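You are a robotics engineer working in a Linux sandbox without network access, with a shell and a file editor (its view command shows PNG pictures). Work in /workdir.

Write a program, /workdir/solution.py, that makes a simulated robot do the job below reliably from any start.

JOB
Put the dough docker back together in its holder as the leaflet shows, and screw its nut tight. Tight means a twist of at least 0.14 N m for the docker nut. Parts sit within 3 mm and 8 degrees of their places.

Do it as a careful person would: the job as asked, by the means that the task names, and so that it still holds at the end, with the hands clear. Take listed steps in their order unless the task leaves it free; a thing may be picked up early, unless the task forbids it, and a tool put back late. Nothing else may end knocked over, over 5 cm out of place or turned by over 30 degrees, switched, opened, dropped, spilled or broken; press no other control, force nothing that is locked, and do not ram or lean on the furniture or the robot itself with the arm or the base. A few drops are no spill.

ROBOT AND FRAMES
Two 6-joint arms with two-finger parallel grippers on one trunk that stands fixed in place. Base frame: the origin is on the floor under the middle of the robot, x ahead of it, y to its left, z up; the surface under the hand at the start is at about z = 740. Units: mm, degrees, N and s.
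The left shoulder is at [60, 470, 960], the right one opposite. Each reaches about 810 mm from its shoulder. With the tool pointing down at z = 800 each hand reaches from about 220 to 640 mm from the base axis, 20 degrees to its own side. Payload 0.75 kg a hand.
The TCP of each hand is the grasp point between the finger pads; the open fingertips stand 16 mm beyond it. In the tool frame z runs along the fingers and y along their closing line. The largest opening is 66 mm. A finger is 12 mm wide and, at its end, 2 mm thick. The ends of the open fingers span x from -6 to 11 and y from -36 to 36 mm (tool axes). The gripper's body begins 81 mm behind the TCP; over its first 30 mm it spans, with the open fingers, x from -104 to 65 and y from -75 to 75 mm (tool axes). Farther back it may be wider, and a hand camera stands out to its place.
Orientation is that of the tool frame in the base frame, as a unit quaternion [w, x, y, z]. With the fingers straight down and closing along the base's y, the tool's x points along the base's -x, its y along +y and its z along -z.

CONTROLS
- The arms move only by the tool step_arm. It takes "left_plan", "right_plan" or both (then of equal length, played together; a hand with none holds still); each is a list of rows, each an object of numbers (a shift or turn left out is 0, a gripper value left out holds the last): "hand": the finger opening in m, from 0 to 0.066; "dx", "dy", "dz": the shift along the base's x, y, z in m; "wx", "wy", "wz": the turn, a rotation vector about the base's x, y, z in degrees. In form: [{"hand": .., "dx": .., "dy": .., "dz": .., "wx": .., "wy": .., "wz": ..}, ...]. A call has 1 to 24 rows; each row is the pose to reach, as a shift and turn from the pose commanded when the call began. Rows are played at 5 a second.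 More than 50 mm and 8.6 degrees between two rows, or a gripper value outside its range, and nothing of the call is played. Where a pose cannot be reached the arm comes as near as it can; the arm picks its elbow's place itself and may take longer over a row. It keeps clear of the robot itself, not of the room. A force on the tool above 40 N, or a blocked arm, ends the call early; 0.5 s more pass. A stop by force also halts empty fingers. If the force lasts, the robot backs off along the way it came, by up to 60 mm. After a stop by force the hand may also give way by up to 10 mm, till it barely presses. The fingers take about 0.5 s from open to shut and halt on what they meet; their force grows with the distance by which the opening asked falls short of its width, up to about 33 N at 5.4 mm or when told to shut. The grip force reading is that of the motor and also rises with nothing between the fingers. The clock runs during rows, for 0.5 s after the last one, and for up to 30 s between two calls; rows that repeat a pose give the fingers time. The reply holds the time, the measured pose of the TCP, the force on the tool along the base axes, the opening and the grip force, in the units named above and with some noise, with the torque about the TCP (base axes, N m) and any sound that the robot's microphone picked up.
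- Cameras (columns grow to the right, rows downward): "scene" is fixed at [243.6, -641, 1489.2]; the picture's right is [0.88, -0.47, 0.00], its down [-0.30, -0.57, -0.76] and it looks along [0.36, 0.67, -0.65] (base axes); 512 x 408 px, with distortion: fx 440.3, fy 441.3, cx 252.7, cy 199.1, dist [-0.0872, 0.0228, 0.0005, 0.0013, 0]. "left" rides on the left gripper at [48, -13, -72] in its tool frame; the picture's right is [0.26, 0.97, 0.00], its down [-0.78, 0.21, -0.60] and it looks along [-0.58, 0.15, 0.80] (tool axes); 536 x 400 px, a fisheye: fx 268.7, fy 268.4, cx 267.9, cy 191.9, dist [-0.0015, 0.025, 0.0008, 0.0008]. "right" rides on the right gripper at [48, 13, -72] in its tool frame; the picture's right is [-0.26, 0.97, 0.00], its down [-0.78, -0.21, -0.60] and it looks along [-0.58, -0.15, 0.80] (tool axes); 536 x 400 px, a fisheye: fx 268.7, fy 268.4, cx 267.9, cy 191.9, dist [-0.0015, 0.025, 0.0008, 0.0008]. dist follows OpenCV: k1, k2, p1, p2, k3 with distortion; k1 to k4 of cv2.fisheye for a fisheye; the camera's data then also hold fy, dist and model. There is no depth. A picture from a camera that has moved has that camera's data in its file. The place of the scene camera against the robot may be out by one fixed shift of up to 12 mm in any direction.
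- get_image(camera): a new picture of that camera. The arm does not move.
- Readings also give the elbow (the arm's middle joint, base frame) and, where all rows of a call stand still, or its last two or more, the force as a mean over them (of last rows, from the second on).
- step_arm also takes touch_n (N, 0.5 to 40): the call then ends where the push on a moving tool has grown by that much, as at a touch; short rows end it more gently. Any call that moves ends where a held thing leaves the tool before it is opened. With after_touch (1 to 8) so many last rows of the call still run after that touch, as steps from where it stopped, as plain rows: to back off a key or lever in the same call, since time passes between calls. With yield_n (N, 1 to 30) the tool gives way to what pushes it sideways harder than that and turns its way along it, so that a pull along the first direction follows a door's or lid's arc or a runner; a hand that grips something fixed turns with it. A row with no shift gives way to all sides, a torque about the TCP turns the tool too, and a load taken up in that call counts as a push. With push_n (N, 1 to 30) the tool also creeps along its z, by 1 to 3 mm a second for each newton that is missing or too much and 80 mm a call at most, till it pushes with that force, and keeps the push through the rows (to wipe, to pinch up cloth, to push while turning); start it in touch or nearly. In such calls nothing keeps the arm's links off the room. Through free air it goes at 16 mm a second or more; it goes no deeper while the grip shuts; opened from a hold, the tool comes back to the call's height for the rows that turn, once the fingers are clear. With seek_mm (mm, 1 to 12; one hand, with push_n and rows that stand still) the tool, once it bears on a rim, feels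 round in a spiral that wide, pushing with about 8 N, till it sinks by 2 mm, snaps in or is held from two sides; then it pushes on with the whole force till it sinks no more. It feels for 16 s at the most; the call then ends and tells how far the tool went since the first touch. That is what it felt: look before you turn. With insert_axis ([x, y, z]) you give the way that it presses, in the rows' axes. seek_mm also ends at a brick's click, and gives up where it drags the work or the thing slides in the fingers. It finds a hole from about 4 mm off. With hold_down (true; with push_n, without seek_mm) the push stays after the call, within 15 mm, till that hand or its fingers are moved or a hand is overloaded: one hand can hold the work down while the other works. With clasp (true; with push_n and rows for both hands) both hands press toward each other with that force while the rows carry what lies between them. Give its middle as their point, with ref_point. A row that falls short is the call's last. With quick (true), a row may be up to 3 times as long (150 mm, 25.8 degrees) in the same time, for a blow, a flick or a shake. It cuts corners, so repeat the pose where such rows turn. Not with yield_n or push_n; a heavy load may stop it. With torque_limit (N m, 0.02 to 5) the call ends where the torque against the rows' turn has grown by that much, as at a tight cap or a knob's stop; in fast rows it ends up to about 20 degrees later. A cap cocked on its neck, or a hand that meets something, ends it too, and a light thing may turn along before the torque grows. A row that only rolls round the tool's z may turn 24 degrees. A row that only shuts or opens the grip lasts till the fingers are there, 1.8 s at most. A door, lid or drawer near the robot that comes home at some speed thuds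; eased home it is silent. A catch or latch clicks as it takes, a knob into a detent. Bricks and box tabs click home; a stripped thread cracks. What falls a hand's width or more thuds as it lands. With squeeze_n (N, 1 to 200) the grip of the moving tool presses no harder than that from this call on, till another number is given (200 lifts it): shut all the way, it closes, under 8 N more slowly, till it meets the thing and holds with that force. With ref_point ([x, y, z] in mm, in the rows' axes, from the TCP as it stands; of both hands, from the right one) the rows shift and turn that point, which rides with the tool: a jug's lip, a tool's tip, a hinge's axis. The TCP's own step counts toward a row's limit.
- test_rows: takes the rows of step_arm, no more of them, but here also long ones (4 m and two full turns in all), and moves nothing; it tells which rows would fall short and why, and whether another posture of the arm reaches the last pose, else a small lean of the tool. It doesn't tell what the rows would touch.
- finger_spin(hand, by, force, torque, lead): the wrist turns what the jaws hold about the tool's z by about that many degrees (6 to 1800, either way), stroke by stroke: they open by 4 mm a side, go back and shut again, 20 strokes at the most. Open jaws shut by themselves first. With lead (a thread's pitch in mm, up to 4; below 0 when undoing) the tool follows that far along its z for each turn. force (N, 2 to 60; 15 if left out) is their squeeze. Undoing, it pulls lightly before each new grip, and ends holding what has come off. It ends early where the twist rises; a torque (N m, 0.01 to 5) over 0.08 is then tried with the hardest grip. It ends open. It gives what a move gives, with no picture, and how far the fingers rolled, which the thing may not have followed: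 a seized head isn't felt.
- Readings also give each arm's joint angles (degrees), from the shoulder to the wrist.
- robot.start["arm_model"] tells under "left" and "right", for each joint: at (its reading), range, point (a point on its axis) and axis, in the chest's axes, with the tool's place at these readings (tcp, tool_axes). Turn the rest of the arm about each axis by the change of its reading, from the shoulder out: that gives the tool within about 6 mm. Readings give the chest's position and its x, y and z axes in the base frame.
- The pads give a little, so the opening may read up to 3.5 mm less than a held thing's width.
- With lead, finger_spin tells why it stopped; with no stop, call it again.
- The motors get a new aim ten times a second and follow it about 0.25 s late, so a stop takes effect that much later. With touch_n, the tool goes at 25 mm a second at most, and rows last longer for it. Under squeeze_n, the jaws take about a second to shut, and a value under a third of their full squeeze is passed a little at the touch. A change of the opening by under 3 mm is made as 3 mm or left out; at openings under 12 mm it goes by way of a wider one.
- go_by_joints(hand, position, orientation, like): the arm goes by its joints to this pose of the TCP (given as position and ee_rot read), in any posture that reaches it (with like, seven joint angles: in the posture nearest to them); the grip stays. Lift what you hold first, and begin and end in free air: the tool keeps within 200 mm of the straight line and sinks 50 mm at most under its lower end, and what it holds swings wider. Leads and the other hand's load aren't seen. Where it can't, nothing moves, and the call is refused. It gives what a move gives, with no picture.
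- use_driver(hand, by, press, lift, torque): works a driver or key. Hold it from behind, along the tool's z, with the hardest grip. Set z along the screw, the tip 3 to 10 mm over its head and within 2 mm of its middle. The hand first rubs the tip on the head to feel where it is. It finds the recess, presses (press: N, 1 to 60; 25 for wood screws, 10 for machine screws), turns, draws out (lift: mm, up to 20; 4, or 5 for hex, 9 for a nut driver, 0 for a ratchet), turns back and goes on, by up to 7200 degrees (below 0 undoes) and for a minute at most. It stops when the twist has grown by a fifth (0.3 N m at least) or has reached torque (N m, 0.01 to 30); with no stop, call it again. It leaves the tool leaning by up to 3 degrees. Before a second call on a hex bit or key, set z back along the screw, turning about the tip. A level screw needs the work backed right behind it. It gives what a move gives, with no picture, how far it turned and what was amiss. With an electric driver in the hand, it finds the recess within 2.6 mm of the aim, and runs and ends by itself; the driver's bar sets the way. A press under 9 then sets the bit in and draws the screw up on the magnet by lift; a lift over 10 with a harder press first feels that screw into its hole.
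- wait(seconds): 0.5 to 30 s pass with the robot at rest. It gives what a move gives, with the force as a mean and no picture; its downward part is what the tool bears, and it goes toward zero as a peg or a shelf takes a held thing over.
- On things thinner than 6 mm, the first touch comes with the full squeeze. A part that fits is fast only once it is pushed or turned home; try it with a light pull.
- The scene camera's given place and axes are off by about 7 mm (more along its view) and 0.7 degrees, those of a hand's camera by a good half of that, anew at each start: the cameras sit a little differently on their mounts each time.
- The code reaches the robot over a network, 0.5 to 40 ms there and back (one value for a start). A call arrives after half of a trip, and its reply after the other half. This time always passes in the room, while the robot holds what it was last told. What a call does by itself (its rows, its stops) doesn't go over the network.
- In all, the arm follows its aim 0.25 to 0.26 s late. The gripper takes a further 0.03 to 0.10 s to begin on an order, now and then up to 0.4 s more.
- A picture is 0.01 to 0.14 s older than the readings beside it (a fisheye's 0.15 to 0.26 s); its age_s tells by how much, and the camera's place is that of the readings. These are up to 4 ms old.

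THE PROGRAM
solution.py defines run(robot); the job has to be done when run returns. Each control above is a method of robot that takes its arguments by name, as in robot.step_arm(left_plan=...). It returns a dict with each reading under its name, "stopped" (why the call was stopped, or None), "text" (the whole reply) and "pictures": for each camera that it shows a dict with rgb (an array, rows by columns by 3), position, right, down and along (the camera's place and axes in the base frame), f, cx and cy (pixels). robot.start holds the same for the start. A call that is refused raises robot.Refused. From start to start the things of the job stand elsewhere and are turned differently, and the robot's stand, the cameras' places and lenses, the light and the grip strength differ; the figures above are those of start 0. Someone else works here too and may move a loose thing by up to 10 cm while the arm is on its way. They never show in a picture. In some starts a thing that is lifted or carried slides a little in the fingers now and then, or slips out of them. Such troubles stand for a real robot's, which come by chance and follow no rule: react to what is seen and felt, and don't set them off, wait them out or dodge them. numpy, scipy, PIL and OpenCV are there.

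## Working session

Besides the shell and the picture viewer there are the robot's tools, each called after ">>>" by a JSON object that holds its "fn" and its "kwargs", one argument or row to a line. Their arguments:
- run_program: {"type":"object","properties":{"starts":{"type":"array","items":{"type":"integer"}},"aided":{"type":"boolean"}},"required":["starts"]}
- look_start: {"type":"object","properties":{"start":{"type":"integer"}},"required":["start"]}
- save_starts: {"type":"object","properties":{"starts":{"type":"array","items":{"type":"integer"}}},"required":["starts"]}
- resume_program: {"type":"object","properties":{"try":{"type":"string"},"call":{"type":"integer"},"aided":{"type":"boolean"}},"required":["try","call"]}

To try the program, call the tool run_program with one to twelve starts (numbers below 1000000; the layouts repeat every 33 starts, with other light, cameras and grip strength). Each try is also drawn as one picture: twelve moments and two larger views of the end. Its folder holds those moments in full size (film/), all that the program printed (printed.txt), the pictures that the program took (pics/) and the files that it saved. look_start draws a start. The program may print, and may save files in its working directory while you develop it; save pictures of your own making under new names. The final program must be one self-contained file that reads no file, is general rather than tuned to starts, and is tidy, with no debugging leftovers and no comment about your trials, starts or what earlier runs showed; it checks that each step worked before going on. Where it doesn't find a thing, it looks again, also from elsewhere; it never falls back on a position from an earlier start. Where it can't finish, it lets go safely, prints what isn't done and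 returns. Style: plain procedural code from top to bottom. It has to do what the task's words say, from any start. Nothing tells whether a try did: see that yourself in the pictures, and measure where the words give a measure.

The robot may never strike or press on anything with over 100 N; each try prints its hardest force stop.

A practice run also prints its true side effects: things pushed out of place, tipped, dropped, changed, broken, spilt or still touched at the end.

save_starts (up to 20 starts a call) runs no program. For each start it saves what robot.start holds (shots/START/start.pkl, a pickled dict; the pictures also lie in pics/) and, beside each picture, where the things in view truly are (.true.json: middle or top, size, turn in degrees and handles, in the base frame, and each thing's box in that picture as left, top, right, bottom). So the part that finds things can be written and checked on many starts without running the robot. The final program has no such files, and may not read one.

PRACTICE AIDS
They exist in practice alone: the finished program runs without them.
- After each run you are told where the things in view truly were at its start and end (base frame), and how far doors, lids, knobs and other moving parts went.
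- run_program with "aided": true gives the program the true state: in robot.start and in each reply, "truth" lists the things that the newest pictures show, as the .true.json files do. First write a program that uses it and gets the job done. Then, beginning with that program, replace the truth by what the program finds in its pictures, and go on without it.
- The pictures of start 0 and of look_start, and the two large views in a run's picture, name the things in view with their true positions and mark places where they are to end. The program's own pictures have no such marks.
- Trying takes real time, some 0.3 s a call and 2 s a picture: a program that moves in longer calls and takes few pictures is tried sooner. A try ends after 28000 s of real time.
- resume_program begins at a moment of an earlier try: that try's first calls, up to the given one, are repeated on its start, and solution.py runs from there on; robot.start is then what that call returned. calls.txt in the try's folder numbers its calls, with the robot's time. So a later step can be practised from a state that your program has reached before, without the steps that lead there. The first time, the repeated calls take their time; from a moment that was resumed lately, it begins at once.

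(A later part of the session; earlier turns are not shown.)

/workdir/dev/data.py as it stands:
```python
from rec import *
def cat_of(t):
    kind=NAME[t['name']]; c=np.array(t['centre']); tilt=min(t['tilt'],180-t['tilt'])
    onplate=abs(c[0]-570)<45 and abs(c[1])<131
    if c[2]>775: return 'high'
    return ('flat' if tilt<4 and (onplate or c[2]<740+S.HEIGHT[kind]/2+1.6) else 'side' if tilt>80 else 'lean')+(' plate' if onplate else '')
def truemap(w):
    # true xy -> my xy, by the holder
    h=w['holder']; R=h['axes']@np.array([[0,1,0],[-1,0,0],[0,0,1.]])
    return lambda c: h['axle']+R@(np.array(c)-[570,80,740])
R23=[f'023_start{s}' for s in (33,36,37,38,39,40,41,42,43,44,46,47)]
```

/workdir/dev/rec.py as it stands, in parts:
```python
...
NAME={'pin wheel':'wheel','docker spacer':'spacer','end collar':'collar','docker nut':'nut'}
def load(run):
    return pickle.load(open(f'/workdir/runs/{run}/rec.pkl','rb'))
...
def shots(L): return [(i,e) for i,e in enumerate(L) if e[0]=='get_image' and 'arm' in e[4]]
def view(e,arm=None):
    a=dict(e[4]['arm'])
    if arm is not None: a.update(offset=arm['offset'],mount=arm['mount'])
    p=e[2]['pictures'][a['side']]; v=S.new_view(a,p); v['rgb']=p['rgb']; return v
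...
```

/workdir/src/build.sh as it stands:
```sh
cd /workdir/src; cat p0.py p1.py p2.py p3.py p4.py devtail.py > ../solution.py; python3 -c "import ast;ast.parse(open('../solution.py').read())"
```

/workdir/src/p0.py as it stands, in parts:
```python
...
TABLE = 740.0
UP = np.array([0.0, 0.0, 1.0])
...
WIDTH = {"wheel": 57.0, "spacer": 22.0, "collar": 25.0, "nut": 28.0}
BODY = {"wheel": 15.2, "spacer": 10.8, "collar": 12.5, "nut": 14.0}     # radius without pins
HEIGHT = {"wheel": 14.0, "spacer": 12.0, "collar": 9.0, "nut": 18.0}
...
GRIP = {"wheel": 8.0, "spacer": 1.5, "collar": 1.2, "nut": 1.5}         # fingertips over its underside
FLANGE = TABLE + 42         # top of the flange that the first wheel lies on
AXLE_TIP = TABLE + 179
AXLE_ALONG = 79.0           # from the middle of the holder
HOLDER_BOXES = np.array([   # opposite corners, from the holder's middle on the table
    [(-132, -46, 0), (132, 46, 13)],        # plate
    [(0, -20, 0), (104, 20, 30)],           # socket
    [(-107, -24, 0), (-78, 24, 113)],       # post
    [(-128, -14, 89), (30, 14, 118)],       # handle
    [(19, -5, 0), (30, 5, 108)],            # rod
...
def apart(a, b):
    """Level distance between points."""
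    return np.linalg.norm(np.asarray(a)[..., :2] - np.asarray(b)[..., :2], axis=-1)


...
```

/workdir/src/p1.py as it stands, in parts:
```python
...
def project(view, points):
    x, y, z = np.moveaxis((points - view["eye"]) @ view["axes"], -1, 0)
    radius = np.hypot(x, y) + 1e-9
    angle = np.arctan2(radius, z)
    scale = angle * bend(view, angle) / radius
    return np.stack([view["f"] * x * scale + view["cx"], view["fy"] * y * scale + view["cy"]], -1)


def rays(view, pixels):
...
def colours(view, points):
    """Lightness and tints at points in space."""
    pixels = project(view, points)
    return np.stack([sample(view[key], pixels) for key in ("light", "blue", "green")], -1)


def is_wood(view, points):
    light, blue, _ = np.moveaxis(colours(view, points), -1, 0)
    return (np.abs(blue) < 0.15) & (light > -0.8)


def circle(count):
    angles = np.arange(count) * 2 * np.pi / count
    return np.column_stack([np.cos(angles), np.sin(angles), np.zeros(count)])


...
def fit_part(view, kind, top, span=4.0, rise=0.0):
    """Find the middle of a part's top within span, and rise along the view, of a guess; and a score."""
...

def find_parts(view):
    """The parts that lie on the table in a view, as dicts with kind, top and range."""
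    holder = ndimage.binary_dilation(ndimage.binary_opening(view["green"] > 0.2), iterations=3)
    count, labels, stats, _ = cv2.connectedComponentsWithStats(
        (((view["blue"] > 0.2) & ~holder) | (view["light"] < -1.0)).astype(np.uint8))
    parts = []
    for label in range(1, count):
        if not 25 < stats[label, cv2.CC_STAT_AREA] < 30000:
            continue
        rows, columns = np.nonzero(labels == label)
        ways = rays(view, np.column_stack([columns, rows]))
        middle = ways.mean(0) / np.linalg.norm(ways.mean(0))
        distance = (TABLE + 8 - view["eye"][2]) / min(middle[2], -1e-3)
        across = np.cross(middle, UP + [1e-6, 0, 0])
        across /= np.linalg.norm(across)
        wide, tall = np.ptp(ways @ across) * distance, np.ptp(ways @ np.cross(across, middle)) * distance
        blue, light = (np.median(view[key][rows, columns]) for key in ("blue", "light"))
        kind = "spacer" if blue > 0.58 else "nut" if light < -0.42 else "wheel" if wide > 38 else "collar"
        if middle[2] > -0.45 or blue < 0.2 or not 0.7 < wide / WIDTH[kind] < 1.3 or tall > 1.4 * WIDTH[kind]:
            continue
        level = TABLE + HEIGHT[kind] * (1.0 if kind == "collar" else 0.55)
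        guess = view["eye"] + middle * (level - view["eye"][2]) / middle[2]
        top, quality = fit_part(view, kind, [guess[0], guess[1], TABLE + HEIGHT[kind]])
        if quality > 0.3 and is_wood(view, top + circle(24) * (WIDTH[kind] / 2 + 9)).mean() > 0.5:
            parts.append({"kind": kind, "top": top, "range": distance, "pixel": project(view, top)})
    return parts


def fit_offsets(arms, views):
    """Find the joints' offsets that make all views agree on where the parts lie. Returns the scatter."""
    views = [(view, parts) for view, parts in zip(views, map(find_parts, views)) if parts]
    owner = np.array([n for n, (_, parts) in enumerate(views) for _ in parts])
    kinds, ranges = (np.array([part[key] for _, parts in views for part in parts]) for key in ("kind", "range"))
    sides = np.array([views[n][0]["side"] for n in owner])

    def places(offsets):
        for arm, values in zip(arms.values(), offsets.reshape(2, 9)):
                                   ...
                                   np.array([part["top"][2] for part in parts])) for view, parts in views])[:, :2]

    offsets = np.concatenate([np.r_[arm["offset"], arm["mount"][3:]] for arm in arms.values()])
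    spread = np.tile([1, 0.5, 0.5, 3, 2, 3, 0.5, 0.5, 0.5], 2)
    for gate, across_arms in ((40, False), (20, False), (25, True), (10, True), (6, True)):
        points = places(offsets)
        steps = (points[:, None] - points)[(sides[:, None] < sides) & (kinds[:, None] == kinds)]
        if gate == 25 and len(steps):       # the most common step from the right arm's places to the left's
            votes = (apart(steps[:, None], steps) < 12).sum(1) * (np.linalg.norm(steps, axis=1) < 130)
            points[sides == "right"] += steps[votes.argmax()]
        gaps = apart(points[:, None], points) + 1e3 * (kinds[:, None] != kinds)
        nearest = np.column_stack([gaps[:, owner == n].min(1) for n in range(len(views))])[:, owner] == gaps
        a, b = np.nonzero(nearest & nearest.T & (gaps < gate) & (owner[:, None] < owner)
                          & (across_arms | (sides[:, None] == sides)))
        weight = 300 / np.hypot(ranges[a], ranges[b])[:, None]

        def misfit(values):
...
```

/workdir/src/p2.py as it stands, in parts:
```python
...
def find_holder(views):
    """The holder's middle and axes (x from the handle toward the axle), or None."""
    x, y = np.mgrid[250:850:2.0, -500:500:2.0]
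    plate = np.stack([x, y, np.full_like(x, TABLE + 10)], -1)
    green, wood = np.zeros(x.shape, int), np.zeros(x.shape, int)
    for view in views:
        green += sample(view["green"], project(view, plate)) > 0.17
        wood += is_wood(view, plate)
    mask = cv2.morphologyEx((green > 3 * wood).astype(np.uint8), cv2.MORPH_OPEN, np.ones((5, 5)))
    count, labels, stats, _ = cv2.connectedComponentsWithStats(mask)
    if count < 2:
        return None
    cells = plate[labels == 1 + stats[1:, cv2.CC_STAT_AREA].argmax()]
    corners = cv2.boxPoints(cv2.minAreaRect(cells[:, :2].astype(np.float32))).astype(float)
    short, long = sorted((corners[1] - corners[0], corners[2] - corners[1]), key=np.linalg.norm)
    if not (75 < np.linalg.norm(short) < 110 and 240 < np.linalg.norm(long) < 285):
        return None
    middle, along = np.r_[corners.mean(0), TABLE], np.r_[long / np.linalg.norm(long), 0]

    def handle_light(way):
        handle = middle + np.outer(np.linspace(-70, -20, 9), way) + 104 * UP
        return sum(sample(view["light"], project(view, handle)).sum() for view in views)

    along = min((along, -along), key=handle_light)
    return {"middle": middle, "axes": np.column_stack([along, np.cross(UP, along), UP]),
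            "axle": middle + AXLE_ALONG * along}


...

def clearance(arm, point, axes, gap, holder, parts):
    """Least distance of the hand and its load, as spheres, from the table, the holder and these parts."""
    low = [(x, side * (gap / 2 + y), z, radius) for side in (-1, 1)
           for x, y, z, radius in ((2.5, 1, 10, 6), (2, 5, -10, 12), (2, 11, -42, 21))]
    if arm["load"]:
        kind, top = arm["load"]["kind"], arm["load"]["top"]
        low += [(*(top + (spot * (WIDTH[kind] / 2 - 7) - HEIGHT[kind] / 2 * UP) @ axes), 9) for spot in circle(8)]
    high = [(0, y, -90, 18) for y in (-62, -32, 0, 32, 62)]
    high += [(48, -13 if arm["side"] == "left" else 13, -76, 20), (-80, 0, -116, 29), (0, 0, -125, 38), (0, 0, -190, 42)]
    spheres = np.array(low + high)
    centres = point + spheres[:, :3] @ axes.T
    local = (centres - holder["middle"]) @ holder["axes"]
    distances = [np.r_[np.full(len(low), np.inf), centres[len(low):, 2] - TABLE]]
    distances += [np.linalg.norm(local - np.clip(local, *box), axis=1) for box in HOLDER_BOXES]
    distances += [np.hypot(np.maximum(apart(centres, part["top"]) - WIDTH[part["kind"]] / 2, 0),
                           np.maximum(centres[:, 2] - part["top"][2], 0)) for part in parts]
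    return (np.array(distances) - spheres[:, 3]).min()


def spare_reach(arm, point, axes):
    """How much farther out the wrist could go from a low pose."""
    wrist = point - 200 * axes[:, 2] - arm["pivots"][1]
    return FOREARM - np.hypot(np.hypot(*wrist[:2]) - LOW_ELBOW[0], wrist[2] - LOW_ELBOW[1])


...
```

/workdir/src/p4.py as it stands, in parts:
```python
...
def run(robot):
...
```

```bash
cd /workdir/src; cp p1.py p1_v2.py; python3 - <<'E'
p=open('p1.py').read()
a=p.index('def find_parts(view):'); b=p.index('def fit_offsets')
new='''def find_blobs(view):
    """Patches of the parts' colours, first all together and then apart: kind, ray and angular size of each."""
    light, blue = view["light"], view["blue"]
    green = ndimage.binary_opening(view["green"] > 0.2)
    things = ((blue > 0.2) & ~ndimage.binary_dilation(green, iterations=3)) | (light < -1.0)
    for mask in (things, ~green & (blue > 0.85), ~green & (blue > 0.2) & (blue < 0.85) & (light < -0.5),
                 things & (blue < 0.85) & (light > -0.5)):
        count, labels, stats, _ = cv2.connectedComponentsWithStats(mask.astype(np.uint8))
        for label in 1 + np.flatnonzero(np.abs(stats[1:, cv2.CC_STAT_AREA] - 15025) < 15000):
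            rows, columns = np.nonzero(labels == label)
            ways = rays(view, np.column_stack([columns, rows]))
            way = ways.mean(0) / np.linalg.norm(ways.mean(0))
            across = np.cross(way, UP + [1e-6, 0, 0])
            across /= np.linalg.norm(across)
            tint, shade = np.median(blue[rows, columns]), np.median(light[rows, columns])
            if way[2] < -0.45 and tint > 0.2:
                yield ("spacer" if tint > 0.58 else "nut" if shade < -0.42 else "wheel", way,
                       np.ptp(ways @ across), np.ptp(ways @ np.cross(across, way)))


def find_parts(view, holder=None):
    """The loose parts in a view, on the table or the holder's plate, as dicts with kind, top and range."""
    parts = []
    for kind, way, wide, tall in find_blobs(view):
        def at(level):
            return view["eye"] + way * (level - view["eye"][2]) / way[2]

        floor = PLATE if holder and off_plate(holder, at(PLATE + 6)) == 0 else TABLE
        distance = np.linalg.norm(at(floor + 8) - view["eye"])
        wide, tall = wide * distance, tall * distance
        kind = "collar" if kind == "wheel" and wide < 38 else kind
        most = 2.1 if kind == "wheel" and holder else 1.35        # wheels may lie on each other
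        guess = np.r_[at(floor + HEIGHT[kind] * (1.0 if kind == "collar" else 0.55))[:2], floor + HEIGHT[kind]]
        if (wide < 0.7 * WIDTH[kind] or max(wide, tall) > most * WIDTH[kind]
                or any(apart(guess, part["top"]) < BODY[kind] for part in parts)):
            continue
        top, quality = fit_part(view, kind, guess, span=max(4, 0.7 * (max(wide, tall) - WIDTH[kind])))
        around = top + circle(24) * (WIDTH[kind] / 2 + 9)
        bare = is_wood(view, around)
        if holder:
            bare |= (colours(view, around)[:, 2] > 0.2)
            quality *= room_for(holder, [], np.linspace(top + 4 * UP, view["eye"], 80)).min() > 1
        if quality > 0.3 and bare.mean() > (0.35 if holder else 0.5):
            parts.append({"kind": kind, "top": top, "range": distance, "pixel": project(view, top), "q": quality, "bare": bare.mean()})
    return parts


'''
p=p[:a]+new+p[b:]
p=p.replace("axis=1) < 130)","axis=1) < 200)")
open('p1.py','w').write(p)

p=open('p0.py').read()
p=p.replace('''FLANGE = TABLE''','''SHADES = {"wheel": (0.42, 0.45), "spacer": (-0.45, 1.3), "collar": (-0.12, 0.4), "nut": (-0.85, 0.42)}   # light, blue
PLATE = TABLE + 12
FLANGE = TABLE''')
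open('p0.py','w').write(p)

p=open('p2.py').read()
a=p.index('def clearance('); b=p.index('def spare_reach')
new='''def off_plate(holder, points):
    """Level distance of points from the holder's plate."""
    local = (points - holder["middle"]) @ holder["axes"]
    return apart(local, np.clip(local, *HOLDER_BOXES[0]))


def room_for(holder, parts, points):
    """Distance of each point from the holder, the wheels on its axle and these parts."""
    local = (points - holder["middle"]) @ holder["axes"]
    distances = [np.linalg.norm(local - np.clip(local, *box), axis=1) for box in HOLDER_BOXES]
    columns = [(part["top"], WIDTH[part["kind"]] / 2) for part in parts]
    columns.append((np.r_[holder["axle"][:2], holder["level"]], WIDTH["wheel"] / 2 if holder["level"] > FLANGE else 11))
    distances += [np.hypot(np.maximum(apart(points, top) - radius, 0), np.maximum(points[:, 2] - top[2], 0))
                  for top, radius in columns]
    return np.min(distances, axis=0)


def clearance(arm, point, axes, gap, holder, parts):
    """Least distance of the hand and its load, as spheres, from the table, the holder and these parts."""
    low = [(x, side * (gap / 2 + y), z, radius) for side in (-1, 1)
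           for x, y, z, radius in ((2.5, 1, 10, 6), (2, 5, -10, 12), (2, 11, -42, 21))]
    if arm["load"]:
        kind, top = arm["load"]["kind"], arm["load"]["top"]
        low += [(*(top + (spot * (WIDTH[kind] / 2 - 7) - HEIGHT[kind] / 2 * UP) @ axes), 9) for spot in circle(8)]
    high = [(0, y, -90, 18) for y in (-62, -32, 0, 32, 62)]
    high += [(48, -13 if arm["side"] == "left" else 13, -76, 20), (-80, 0, -116, 29), (0, 0, -125, 38), (0, 0, -190, 42)]
    spheres = np.array(low + high)
    centres = point + spheres[:, :3] @ axes.T
    over_table = np.r_[np.full(len(low), np.inf), centres[len(low):, 2] - TABLE]
    return (np.minimum(over_table, room_for(holder, parts, centres)) - spheres[:, 3]).min()


'''
p=p[:a]+new+p[b:]
p=p.replace('''            "axle": middle + AXLE_ALONG * along}''','''            "axle": middle + AXLE_ALONG * along, "level": FLANGE}''')
open('p2.py','w').write(p)
E
sh build.sh; cd ../dev; cat > an38.py <<'E'
from data import *
import collections, time
from multiprocessing import Pool
def one(run):
    st,L,D=load(run); w=D['world']; m=truemap(w); out=[]; seen=collections.defaultdict(list); t0=time.time(); n=0
    for k,(i,e) in enumerate(shots(L)):
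        if 'get_bearings' in e[3] or 'line_up' in e[3] or 'tighten' in e[3] or e[3]=='look<look<stack<assemble': continue
        v=view(e); T=[t for t in e[2]['truth'] if t['name'] in NAME]; n+=1
        on=[t['centre'][2]+S.HEIGHT[NAME[t['name']]]/2 for t in T if S.apart(np.array(t['centre']),np.array([570,80]))<5]
        lev=max(on+[782]) if on or run[:3]=='023' or 'lev' not in dir() else lev
        for p in S.find_parts(v,dict(w['holder'],level=lev)):
            c=[(S.apart(m(t['centre']),p['top']),t) for t in T if NAME[t['name']]==p['kind'] and t['centre'][2]<775]
            d,t=min(c,key=lambda x:x[0]) if c else (999,None)
            if d>8+p['range']*0.03: out.append('FP %s P%d %s %s d%.0f r%.0f q%.2f b%.2f'%(run,k,p['kind'],p['top'].round(),d,p['range'],p['q'],p['bare']))
            else: seen[tuple(t['centre'])].append((d,p['range'],p['q']))
    if 'final' in D:
        fin={}
        for e in L[D['final']:]:
            for t in e[2].get('truth',[]):
                if t['name'] in NAME: fin[tuple(t['centre'])]=t
        for c,t in fin.items():
            if c[2]>700 and (cat_of(t)!='flat' or len(seen[c])<2): out.append('   %s %s %s t%d n%d %s'%(NAME[t['name']],cat_of(t),c,t['tilt'],len(seen[c]),np.round(min(seen[c],key=lambda x:x[1]),2) if seen[c] else ''))
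    return run+' %.2fs/pic\n'%((time.time()-t0)/n)+'\n'.join(out)
with Pool(2) as p: print('\n'.join(p.map(one,sys.argv[1:])))
E
python3 an38.py 021_start{0,2,5,9} 023_start{33,37,39,40,41,42}
```

```text
021_start0 0.08s/pic
FP 021_start0 P13 wheel [725. 119. 754.] d148 r343 q0.31 b0.50
FP 021_start0 P15 wheel [445. 204. 754.] d17 r292 q0.34 b0.62
FP 021_start0 P20 nut [570.  44. 770.] d327 r307 q0.33 b0.62
FP 021_start0 P25 nut [571.  35. 770.] d318 r312 q0.31 b0.83
FP 021_start0 P45 nut [ 488. -119.  758.] d162 r202 q0.32 b0.71
021_start2 0.09s/pic
FP 021_start2 P13 nut [576.  57. 770.] d360 r284 q0.32 b0.83
FP 021_start2 P14 nut [ 633. -254.  758.] d181 r421 q0.37 b0.88
FP 021_start2 P14 collar [ 492. -140.  749.] d193 r344 q0.40 b0.62
FP 021_start2 P14 collar [434. 356. 749.] d541 r377 q0.31 b0.58
FP 021_start2 P16 nut [472.  53. 758.] d335 r253 q0.31 b1.00
FP 021_start2 P16 nut [390. -59. 758.] d232 r327 q0.33 b0.71
FP 021_start2 P25 nut [568.  38. 770.] d340 r309 q0.31 b0.83
FP 021_start2 P26 collar [770.  33. 749.] d179 r357 q0.37 b0.46
FP 021_start2 P29 nut [475.  54. 758.] d336 r347 q0.34 b0.88
FP 021_start2 P29 wheel [384. 365. 754.] d15 r171 q0.42 b0.71
FP 021_start2 P32 collar [782. 226. 749.] d364 r267 q0.34 b0.42
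FP 021_start2 P45 nut [ 486. -124.  758.] d161 r381 q0.47 b1.00
FP 021_start2 P53 nut [568.  37. 770.] d339 r309 q0.32 b0.62
FP 021_start2 P58 nut [569.  37. 770.] d339 r313 q0.33 b0.62
FP 021_start2 P66 nut [564.  48. 770.] d347 r307 q0.34 b0.50
FP 021_start2 P75 wheel [987. 382. 754.] d613 r691 q0.31 b0.46
FP 021_start2 P82 nut [568.  37. 770.] d339 r309 q0.32 b0.62
021_start5 0.08s/pic
FP 021_start5 P13 nut [ 626. -193.  758.] d243 r400 q0.41 b1.00
FP 021_start5 P17 spacer [425. -45. 752.] d21 r256 q0.32 b0.67
FP 021_start5 P20 nut [573.  30. 770.] d362 r309 q0.30 b0.83
FP 021_start5 P27 collar [456. 302. 749.] d583 r239 q0.39 b0.46
FP 021_start5 P66 nut [573.  39. 770.] d370 r311 q0.32 b0.50
FP 021_start5 P77 nut [573.  44. 770.] d375 r340 q0.31 b0.71
FP 021_start5 P81 wheel [1006.  361.  754.] d999 r712 q0.33 b0.46
021_start9 0.08s/pic
FP 021_start9 P13 nut [ 595. -208.  758.] d225 r420 q0.45 b0.75
FP 021_start9 P13 wheel [ 738. -175.  754.] d436 r431 q0.31 b0.54
FP 021_start9 P15 nut [ 522. -156.  758.] d153 r416 q0.34 b1.00
FP 021_start9 P20 nut [ 524. -157.  758.] d154 r419 q0.35 b1.00
FP 021_start9 P25 nut [ 521. -155.  758.] d152 r419 q0.35 b1.00
FP 021_start9 P26 collar [352. 285. 749.] d568 r282 q0.32 b0.42
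FP 021_start9 P59 nut [561.  40. 770.] d291 r312 q0.31 b0.62
FP 021_start9 P59 nut [ 524. -160.  758.] d153 r416 q0.39 b1.00
023_start33 0.11s/pic
FP 023_start33 P13 wheel [717. 118. 754.] d146 r354 q0.32 b0.54
FP 023_start33 P21 wheel [730.  75. 754.] d190 r317 q0.30 b0.38
FP 023_start33 P22 collar [390. 172. 749.] d426 r223 q0.41 b0.50
FP 023_start33 P37 collar [468. 145. 749.] d94 r187 q0.32 b0.50
FP 023_start33 P44 wheel [490. 166. 754.] d19 r350 q0.35 b0.54
FP 023_start33 P52 collar [470. 144. 749.] d93 r183 q0.31 b0.58
FP 023_start33 P53 wheel [495. 168. 754.] d22 r349 q0.37 b0.46
FP 023_start33 P54 collar [581. 209. 749.] d194 r241 q0.33 b0.58
FP 023_start33 P62 wheel [577. 204. 754.] d22 r402 q0.36 b0.54
FP 023_start33 P62 wheel [577. 204. 754.] d22 r402 q0.36 b0.54
FP 023_start33 P63 wheel [497. 157. 754.] d27 r183 q0.32 b0.54
FP 023_start33 P64 wheel [487. 165. 754.] d19 r158 q0.31 b0.50
FP 023_start33 P66 wheel [487. 161. 754.] d18 r189 q0.32 b0.54
FP 023_start33 P67 wheel [487. 165. 754.] d19 r160 q0.31 b0.50
FP 023_start33 P74 wheel [454.  91. 754.] d74 r343 q0.49 b0.83
FP 023_start33 P79 nut [484.  50. 758.] d54 r401 q0.35 b0.62
FP 023_start33 P80 wheel [448.  87. 754.] d44 r403 q0.48 b0.42
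FP 023_start33 P80 nut [482.  59. 758.] d47 r363 q0.31 b0.58
FP 023_start33 P85 collar [ 488. -138.  749.] d207 r385 q0.48 b0.58
FP 023_start33 P88 wheel [989. 314. 754.] d439 r715 q0.34 b0.38
FP 023_start33 P88 collar [575. 241. 749.] d201 r434 q0.37 b0.54
FP 023_start33 P90 wheel [481.  68. 754.] d48 r342 q0.47 b0.83
FP 023_start33 P90 collar [430.  80. 749.] d43 r338 q0.38 b0.50
   spacer lean (489.0, 64.0, 752.0) t44 n7 [  2.9 291.4   0.5]
   spacer side plate (541.0, 70.0, 763.0) t90 n13 [  7.8 235.8   0.4]
   wheel lean (482.0, 116.0, 749.0) t10 n1 [  3.5 422.4   0.3]
   nut flat (451.0, 92.0, 749.0) t180 n1 [  0.9 341.3   0.5]
023_start37 0.10s/pic
FP 023_start37 P13 nut [ 603. -227.  758.] d221 r420 q0.44 b0.92
FP 023_start37 P14 collar [689. 341. 749.] d527 r349 q0.45 b0.58
FP 023_start37 P15 nut [ 407. -123.  758.] d110 r348 q0.35 b0.54
FP 023_start37 P15 collar [537. 251. 749.] d430 r194 q0.31 b0.62
FP 023_start37 P18 nut [ 465. -152.  758.] d114 r255 q0.33 b1.00
FP 023_start37 P20 wheel [634. 205. 754.] d21 r398 q0.34 b0.58
FP 023_start37 P21 collar [559. 237. 749.] d414 r178 q0.35 b0.50
FP 023_start37 P21 collar [524. 119. 749.] d301 r219 q0.67 b0.79
FP 023_start37 P28 collar [472. 139. 749.] d335 r231 q0.31 b0.58
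FP 023_start37 P38 collar [ 466. -167.  749.] d195 r254 q0.64 b0.88
FP 023_start37 P41 nut [ 448. -138.  758.] d113 r217 q0.32 b0.58
FP 023_start37 P46 nut [ 461. -149.  758.] d189 r440 q0.53 b0.83
FP 023_start37 P47 collar [565. 188. 749.] d155 r276 q0.34 b0.50
FP 023_start37 P49 wheel [477.  75. 754.] d31 r333 q0.41 b0.54
FP 023_start37 P49 nut [ 461. -145.  758.] d185 r427 q0.54 b0.83
FP 023_start37 P49 collar [471.  66. 749.] d44 r333 q0.70 b0.83
FP 023_start37 P50 nut [473.  50. 758.] d31 r275 q0.35 b0.50
FP 023_start37 P55 wheel [481.  79. 754.] d25 r349 q0.39 b0.67
FP 023_start37 P57 collar [475. 158. 749.] d119 r233 q0.33 b0.50
FP 023_start37 P58 wheel [530. 150. 754.] d28 r353 q0.45 b0.67
FP 023_start37 P58 nut [522. 140. 758.] d128 r339 q0.36 b0.71
FP 023_start37 P61 nut [ 463. -153.  758.] d193 r430 q0.39 b1.00
FP 023_start37 P62 wheel [550. 162. 754.] d19 r188 q0.33 b0.58
FP 023_start37 P62 collar [518. 103. 749.] d60 r146 q0.32 b0.50
FP 023_start37 P64 wheel [533. 153. 754.] d24 r353 q0.39 b0.58
FP 023_start37 P64 nut [529.  87. 758.] d98 r344 q0.36 b0.54
FP 023_start37 P64 nut [ 462. -151.  758.] d191 r432 q0.38 b1.00
FP 023_start37 P67 wheel [528. 150. 754.] d28 r367 q0.45 b0.58
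FP 023_start37 P67 nut [522. 140. 758.] d87 r353 q0.39 b0.58
FP 023_start37 P68 collar [523. 193. 749.] d86 r180 q0.32 b0.50
FP 023_start37 P70 nut [529.  91. 758.] d49 r341 q0.38 b0.46
FP 023_start37 P73 nut [517. 129. 758.] d75 r254 q0.30 b0.38
FP 023_start37 P76 nut [521.  88. 758.] d41 r357 q0.39 b0.38
FP 023_start37 P83 nut [575.  64. 770.] d81 r334 q0.31 b0.88
FP 023_start37 P84 collar [459.  31. 749.] d110 r328 q0.41 b0.79
FP 023_start37 P87 wheel [990. 236. 754.] d415 r710 q0.33 b0.46
FP 023_start37 P87 collar [460.  21. 749.] d116 r540 q0.54 b0.62
FP 023_start37 P88 wheel [493.  52. 754.] d39 r277 q0.56 b0.38
FP 023_start37 P88 nut [464.  69. 758.] d32 r272 q0.46 b0.62
FP 023_start37 P88 collar [462.  25. 749.] d112 r307 q0.49 b0.88
FP 023_start37 P89 wheel [493.  53. 754.] d37 r328 q0.62 b0.46
FP 023_start37 P89 nut [462.  43. 758.] d35 r345 q0.46 b0.67
   spacer side (525.0, 139.0, 751.0) t90 n6 [  2.6 255.4   0.5]
   wheel lean (532.0, 172.0, 751.0) t18 n0 
   spacer side (457.0, 32.0, 751.0) t90 n4 [  4.1 319.7   0.5]
   wheel lean (497.0, 174.0, 751.0) t16 n0 
   spacer lean (524.0, 76.0, 758.0) t17 n11 [  4.  113.1   0.4]
   collar flat plate (532.0, 105.0, 756.0) t180 n9 [  8.1 237.6   0.5]
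   nut side (488.0, 54.0, 754.0) t90 n3 [  3.  338.3   0.4]
023_start39 0.09s/pic
FP 023_start39 P14 wheel [697. 362. 754.] d20 r382 q0.41 b0.54
FP 023_start39 P14 collar [485. 296. 749.] d530 r334 q0.30 b0.50
FP 023_start39 P17 collar [365. -41. 749.] d348 r383 q0.39 b0.46
FP 023_start39 P21 nut [487.  69. 758.] d412 r252 q0.45 b0.46
FP 023_start39 P23 collar [367. -47. 749.] d343 r383 q0.38 b0.62
FP 023_start39 P24 nut [ 428. -176.  758.] d246 r300 q0.34 b0.88
FP 023_start39 P25 collar [378. -27. 749.] d343 r198 q0.39 b0.38
FP 023_start39 P26 collar [370. -15. 749.] d357 r385 q0.37 b0.54
FP 023_start39 P31 spacer [ 492. -175.  752.] d16 r251 q0.36 b0.58
FP 023_start39 P32 collar [355. -14. 749.] d87 r194 q0.39 b0.54
FP 023_start39 P34 spacer [ 491. -176.  752.] d16 r248 q0.31 b0.67
FP 023_start39 P35 collar [363. -17. 749.] d133 r384 q0.36 b0.54
FP 023_start39 P40 spacer [ 423. -171.  752.] d23 r248 q0.34 b0.67
FP 023_start39 P40 collar [444. 174. 749.] d120 r186 q0.36 b0.38
FP 023_start39 P41 nut [ 534. -162.  758.] d272 r461 q0.37 b1.00
FP 023_start39 P41 collar [367. -41. 749.] d145 r382 q0.39 b0.54
FP 023_start39 P44 collar [488. 283. 749.] d225 r376 q0.35 b0.67
FP 023_start39 P44 collar [366. -39. 749.] d143 r378 q0.39 b0.50
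FP 023_start39 P45 nut [ 529. -178.  758.] d288 r217 q0.44 b0.67
FP 023_start39 P46 nut [ 524. -178.  758.] d288 r194 q0.37 b0.54
FP 023_start39 P46 collar [ 503. -182.  749.] d242 r175 q0.35 b0.38
FP 023_start39 P51 wheel [483. 302. 754.] d20 r287 q0.38 b0.58
FP 023_start39 P53 nut [ 530. -162.  758.] d226 r462 q0.38 b1.00
FP 023_start39 P54 nut [ 534. -155.  758.] d219 r298 q0.35 b0.88
FP 023_start39 P54 wheel [475. 272. 754.] d18 r242 q0.33 b0.54
FP 023_start39 P56 collar [369. -46. 749.] d146 r390 q0.37 b0.54
FP 023_start39 P58 collar [535. 167. 749.] d126 r168 q0.34 b0.50
FP 023_start39 P59 wheel [362. -15. 754.] d22 r384 q0.36 b0.67
FP 023_start39 P60 nut [500. 120. 758.] d71 r255 q0.38 b0.92
FP 023_start39 P62 nut [ 531. -162.  758.] d226 r466 q0.37 b1.00
FP 023_start39 P68 collar [368. -13. 749.] d145 r386 q0.43 b0.38
FP 023_start39 P68 collar [353. -13. 749.] d158 r387 q0.36 b0.50
FP 023_start39 P69 nut [492. 101. 758.] d63 r247 q0.34 b0.79
FP 023_start39 P69 wheel [486. 137. 754.] d19 r268 q0.35 b0.38
FP 023_start39 P72 collar [533. 149. 749.] d92 r268 q0.47 b0.42
FP 023_start39 P73 spacer [489.  98. 752.] d16 r189 q0.35 b0.38
FP 023_start39 P78 nut [509.  77. 758.] d36 r250 q0.37 b0.71
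FP 023_start39 P79 nut [505.  87. 758.] d45 r224 q0.36 b0.58
FP 023_start39 P82 wheel [484.  72. 754.] d39 r414 q0.51 b0.50
FP 023_start39 P83 wheel [495.  97. 754.] d37 r408 q0.50 b0.38
FP 023_start39 P83 wheel [495.  97. 754.] d37 r411 q0.50 b0.38
FP 023_start39 P87 collar [516. 158. 749.] d94 r372 q0.46 b0.42
FP 023_start39 P91 wheel [988. 369. 754.] d479 r701 q0.32 b0.46
FP 023_start39 P91 wheel [990. 318. 754.] d461 r715 q0.34 b0.42
FP 023_start39 P92 wheel [501.  71. 754.] d53 r290 q0.44 b0.75
FP 023_start39 P92 collar [375. 143. 749.] d135 r248 q0.31 b0.54
FP 023_start39 P93 nut [ 535. -154.  758.] d218 r505 q0.40 b0.92
FP 023_start39 P93 wheel [490.  74. 754.] d42 r344 q0.40 b0.62
   spacer side (428.0, 16.0, 751.0) t90 n14 [  3.6 181.2   0.5]
   spacer lean (504.0, 66.0, 751.0) t32 n14 [  5.3 213.5   0.5]
   nut lean plate (538.0, 61.0, 763.0) t44 n19 [  1.1 121.1   0.3]
023_start40 0.12s/pic
FP 023_start40 P13 nut [579.  49. 770.] d383 r302 q0.30 b0.88
FP 023_start40 P13 collar [570. 354. 749.] d570 r430 q0.45 b0.58
FP 023_start40 P15 collar [394. 104. 749.] d441 r279 q0.31 b0.50
FP 023_start40 P21 nut [ 529. -152.  758.] d198 r329 q0.39 b0.42
FP 023_start40 P21 nut [ 461. -120.  758.] d258 r285 q0.32 b1.00
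FP 023_start40 P23 nut [664. 229. 758.] d565 r431 q0.30 b0.38
FP 023_start40 P37 nut [ 460. -119.  758.] d143 r193 q0.32 b0.54
FP 023_start40 P38 collar [655. 233. 749.] d255 r428 q0.48 b0.67
FP 023_start40 P39 nut [486.  33. 758.] d226 r270 q0.45 b0.71
FP 023_start40 P39 nut [470.   3. 758.] d259 r291 q0.39 b0.83
FP 023_start40 P39 collar [529. 360. 749.] d315 r225 q0.31 b0.54
FP 023_start40 P40 nut [468.  16. 758.] d249 r269 q0.34 b0.54
FP 023_start40 P47 wheel [482. 107. 754.] d33 r345 q0.48 b0.46
FP 023_start40 P50 wheel [481. 107. 754.] d33 r344 q0.48 b0.50
FP 023_start40 P50 nut [ 527. -148.  758.] d396 r451 q0.41 b1.00
FP 023_start40 P50 collar [481. 116. 749.] d68 r344 q0.67 b0.67
FP 023_start40 P55 nut [474. 107. 758.] d167 r165 q0.31 b0.54
FP 023_start40 P56 wheel [511.  61. 754.] d21 r366 q0.47 b0.50
FP 023_start40 P56 wheel [512.  61. 754.] d21 r366 q0.47 b0.46
FP 023_start40 P58 spacer [ 523. -133.  764.] d35 r224 q0.35 b0.67
FP 023_start40 P64 spacer [ 526. -133.  764.] d35 r221 q0.37 b0.67
FP 023_start40 P66 nut [ 532. -155.  758.] d402 r268 q0.37 b0.83
FP 023_start40 P67 spacer [ 526. -134.  764.] d34 r221 q0.38 b0.67
FP 023_start40 P69 nut [ 531. -155.  758.] d403 r270 q0.37 b0.92
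FP 023_start40 P76 wheel [571. 232. 754.] d23 r174 q0.40 b0.75
FP 023_start40 P77 wheel [565. 235. 754.] d26 r391 q0.47 b0.71
FP 023_start40 P78 collar [545. 197. 749.] d126 r245 q0.37 b0.54
FP 023_start40 P80 wheel [566. 235. 754.] d26 r383 q0.48 b0.71
FP 023_start40 P82 nut [514.  27. 758.] d227 r385 q0.37 b0.88
FP 023_start40 P83 wheel [454. 125. 754.] d33 r403 q0.51 b0.38
FP 023_start40 P83 nut [509.  34. 758.] d221 r362 q0.34 b0.75
FP 023_start40 P83 wheel [454. 125. 754.] d33 r403 q0.50 b0.38
FP 023_start40 P88 nut [579.  50. 770.] d197 r313 q0.30 b0.88
FP 023_start40 P88 wheel [781. 169. 754.] d181 r400 q0.30 b0.46
FP 023_start40 P89 nut [461. 138. 758.] d153 r366 q0.46 b0.46
FP 023_start40 P90 nut [516.  60. 758.] d194 r522 q0.51 b0.42
FP 023_start40 P90 wheel [590. 210. 754.] d28 r433 q0.42 b0.54
FP 023_start40 P91 wheel [997. 315. 754.] d417 r724 q0.35 b0.38
FP 023_start40 P91 collar [517.  31. 749.] d44 r555 q0.54 b0.38
FP 023_start40 P92 nut [511.  53. 758.] d202 r306 q0.34 b0.79
FP 023_start40 P92 nut [ 529. -145.  758.] d394 r464 q0.37 b0.46
FP 023_start40 P93 nut [ 532. -157.  758.] d405 r501 q0.49 b0.92
   spacer flat plate (537.0, 94.0, 758.0) t0 n8 [  1.  280.8   0.6]
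   wheel lean (480.0, 108.0, 751.0) t161 n0 
   spacer side (513.0, 43.0, 751.0) t90 n31 [  3.5 128.8   0.4]
   wheel lean (558.0, 211.0, 749.0) t10 n4 [  2.4 324.9   0.4]
023_start41 0.12s/pic
FP 023_start41 P14 nut [ 463. -170.  758.] d154 r369 q0.45 b0.71
FP 023_start41 P21 nut [473. -89. 758.] d228 r317 q0.34 b0.92
FP 023_start41 P22 nut [403. -27. 758.] d309 r234 q0.30 b0.96
FP 023_start41 P30 nut [ 459. -162.  758.] d199 r262 q0.36 b0.67
FP 023_start41 P31 nut [ 458. -163.  758.] d200 r237 q0.33 b0.46
FP 023_start41 P36 nut [ 461. -166.  758.] d298 r241 q0.31 b1.00
FP 023_start41 P40 wheel [749. 180. 754.] d226 r278 q0.35 b0.62
FP 023_start41 P42 nut [ 566. -163.  758.] d297 r293 q0.39 b0.88
FP 023_start41 P50 collar [471. 161. 749.] d348 r255 q0.31 b0.46
FP 023_start41 P52 collar [482. -32. 749.] d194 r151 q0.31 b0.50
FP 023_start41 P54 nut [492.  71. 758.] d60 r249 q0.43 b0.46
FP 023_start41 P55 collar [471. 273. 749.] d450 r175 q0.31 b0.50
FP 023_start41 P57 nut [513. -52. 758.] d178 r184 q0.30 b0.54
FP 023_start41 P57 collar [484. -40. 749.] d188 r176 q0.32 b0.50
FP 023_start41 P58 collar [513. -47. 749.] d160 r164 q0.33 b0.42
FP 023_start41 P61 collar [482. -33. 749.] d193 r150 q0.31 b0.50
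FP 023_start41 P65 nut [ 567. -166.  758.] d297 r471 q0.49 b1.00
FP 023_start41 P71 wheel [487. 132. 754.] d33 r365 q0.53 b0.38
FP 023_start41 P71 collar [496. 286. 749.] d453 r399 q0.43 b0.67
FP 023_start41 P73 nut [439.  25. 758.] d122 r375 q0.49 b0.67
FP 023_start41 P73 nut [489.  57. 758.] d71 r399 q0.49 b0.62
FP 023_start41 P74 nut [437.  24. 758.] d124 r329 q0.37 b1.00
FP 023_start41 P76 collar [477. -40. 749.] d194 r491 q0.41 b0.58
FP 023_start41 P77 collar [ 312. -434.  749.] d440 r757 q0.56 b0.75
FP 023_start41 P79 collar [ 308. -442.  749.] d448 r652 q0.55 b0.46
FP 023_start41 P79 collar [ 304. -450.  749.] d456 r660 q0.54 b0.50
FP 023_start41 P82 wheel [984. 259. 754.] d485 r708 q0.33 b0.46
FP 023_start41 P83 wheel [483. 138. 754.] d31 r261 q0.52 b0.42
FP 023_start41 P83 wheel [484. 137. 754.] d31 r271 q0.53 b0.42
FP 023_start41 P84 wheel [483. 136. 754.] d33 r320 q0.54 b0.38
FP 023_start41 P84 nut [569.  44. 770.] d102 r362 q0.33 b0.67
   wheel lean (501.0, -41.0, 750.0) t11 n31 [  0.8 136.9   0.4]
   spacer side (311.0, -441.0, 751.0) t90 n3 [  6.8 279.3   0.5]
   wheel lean (523.0, 110.0, 762.0) t14 n1 [ 21.1 490.2   0.4]
   spacer lean (482.0, 133.0, 751.0) t148 n0 
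   wheel lean (505.0, 159.0, 750.0) t12 n2 [  2.1 249.2   0.4]
   nut flat (510.0, 123.0, 749.0) t180 n0 
023_start42 0.11s/pic
FP 023_start42 P13 collar [340. 281. 749.] d572 r427 q0.38 b0.54
FP 023_start42 P16 collar [547. 226. 749.] d436 r159 q0.30 b0.50
FP 023_start42 P20 nut [ 522. -159.  758.] d149 r462 q0.35 b1.00
FP 023_start42 P20 nut [426.  16. 758.] d207 r363 q0.35 b0.67
FP 023_start42 P25 collar [482. 112. 749.] d354 r168 q0.32 b0.46
FP 023_start42 P27 collar [469. 107. 749.] d356 r236 q0.35 b0.46
FP 023_start42 P32 collar [463. -34. 749.] d108 r196 q0.59 b0.79
FP 023_start42 P38 collar [463. -34. 749.] d137 r197 q0.58 b0.83
FP 023_start42 P38 collar [442.  46. 749.] d95 r195 q0.32 b0.58
FP 023_start42 P40 collar [432.  42. 749.] d106 r141 q0.30 b0.67
FP 023_start42 P47 nut [422. -21. 758.] d28 r165 q0.31 b0.83
FP 023_start42 P48 collar [460. 244. 749.] d172 r243 q0.35 b0.54
FP 023_start42 P51 wheel [471. 154. 754.] d20 r255 q0.35 b0.50
FP 023_start42 P51 nut [465.  87. 758.] d122 r296 q0.35 b0.75
FP 023_start42 P51 wheel [468.  46. 754.] d21 r332 q0.37 b0.38
FP 023_start42 P53 wheel [465. 156. 754.] d16 r248 q0.35 b0.54
FP 023_start42 P53 wheel [463.  47. 754.] d19 r326 q0.36 b0.42
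FP 023_start42 P55 wheel [477. 158. 754.] d22 r170 q0.35 b0.62
FP 023_start42 P59 nut [417. -21. 758.] d23 r156 q0.33 b0.75
FP 023_start42 P59 collar [472. -33. 749.] d132 r198 q0.33 b0.54
FP 023_start42 P62 wheel [472.  84. 754.] d43 r341 q0.41 b0.71
FP 023_start42 P64 spacer [448. -27. 752.] d14 r131 q0.33 b0.54
FP 023_start42 P65 wheel [476.  83. 754.] d44 r359 q0.40 b0.62
FP 023_start42 P66 wheel [457. 200. 754.] d27 r246 q0.39 b0.42
FP 023_start42 P68 wheel [477.  83. 754.] d44 r338 q0.40 b0.62
FP 023_start42 P71 wheel [476.  75. 754.] d47 r354 q0.40 b0.58
FP 023_start42 P72 nut [472.  70. 758.] d71 r169 q0.32 b0.58
FP 023_start42 P72 wheel [472.  87. 754.] d40 r173 q0.34 b0.62
FP 023_start42 P74 wheel [464.  77. 754.] d36 r350 q0.45 b0.67
FP 023_start42 P75 collar [489.  93. 749.] d40 r199 q0.35 b0.46
FP 023_start42 P77 nut [473.  70. 758.] d71 r177 q0.32 b0.50
FP 023_start42 P78 collar [490.  93. 749.] d39 r196 q0.34 b0.46
FP 023_start42 P80 wheel [463.  76. 754.] d34 r340 q0.43 b0.54
FP 023_start42 P80 wheel [463.  78. 754.] d35 r340 q0.44 b0.67
FP 023_start42 P82 nut [480.  67. 758.] d71 r408 q0.38 b0.38
FP 023_start42 P82 nut [503.  26. 758.] d72 r382 q0.44 b0.79
FP 023_start42 P83 nut [481.  71. 758.] d75 r371 q0.41 b0.42
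FP 023_start42 P86 wheel [464.  80. 754.] d37 r385 q0.47 b0.58
FP 023_start42 P91 nut [492.  61. 758.] d76 r518 q0.48 b0.46
FP 023_start42 P91 wheel [980. 382. 754.] d533 r691 q0.32 b0.46
FP 023_start42 P91 wheel [988. 325. 754.] d527 r707 q0.35 b0.38
FP 023_start42 P91 wheel [465.  84. 754.] d40 r508 q0.52 b0.38
FP 023_start42 P92 nut [501.   9. 758.] d69 r328 q0.42 b0.79
FP 023_start42 P92 wheel [453.  74. 754.] d25 r284 q0.44 b0.50
   wheel lean (446.0, 202.0, 752.0) t21 n0 
   wheel flat (480.0, 220.0, 747.0) t0 n0 
   spacer flat (471.0, 75.0, 746.0) t0 n0 
   wheel lean (445.0, 50.0, 749.0) t10 n3 [  1.5 333.5   0.4]
   spacer flat (493.0, 77.0, 746.0) t0 n0 
   wheel flat (467.0, 163.0, 747.0) t180 n1 [  2.  207.8   0.5]
   collar flat plate (536.0, 81.0, 756.0) t0 n17 [  3.8 223.5   0.5]
```

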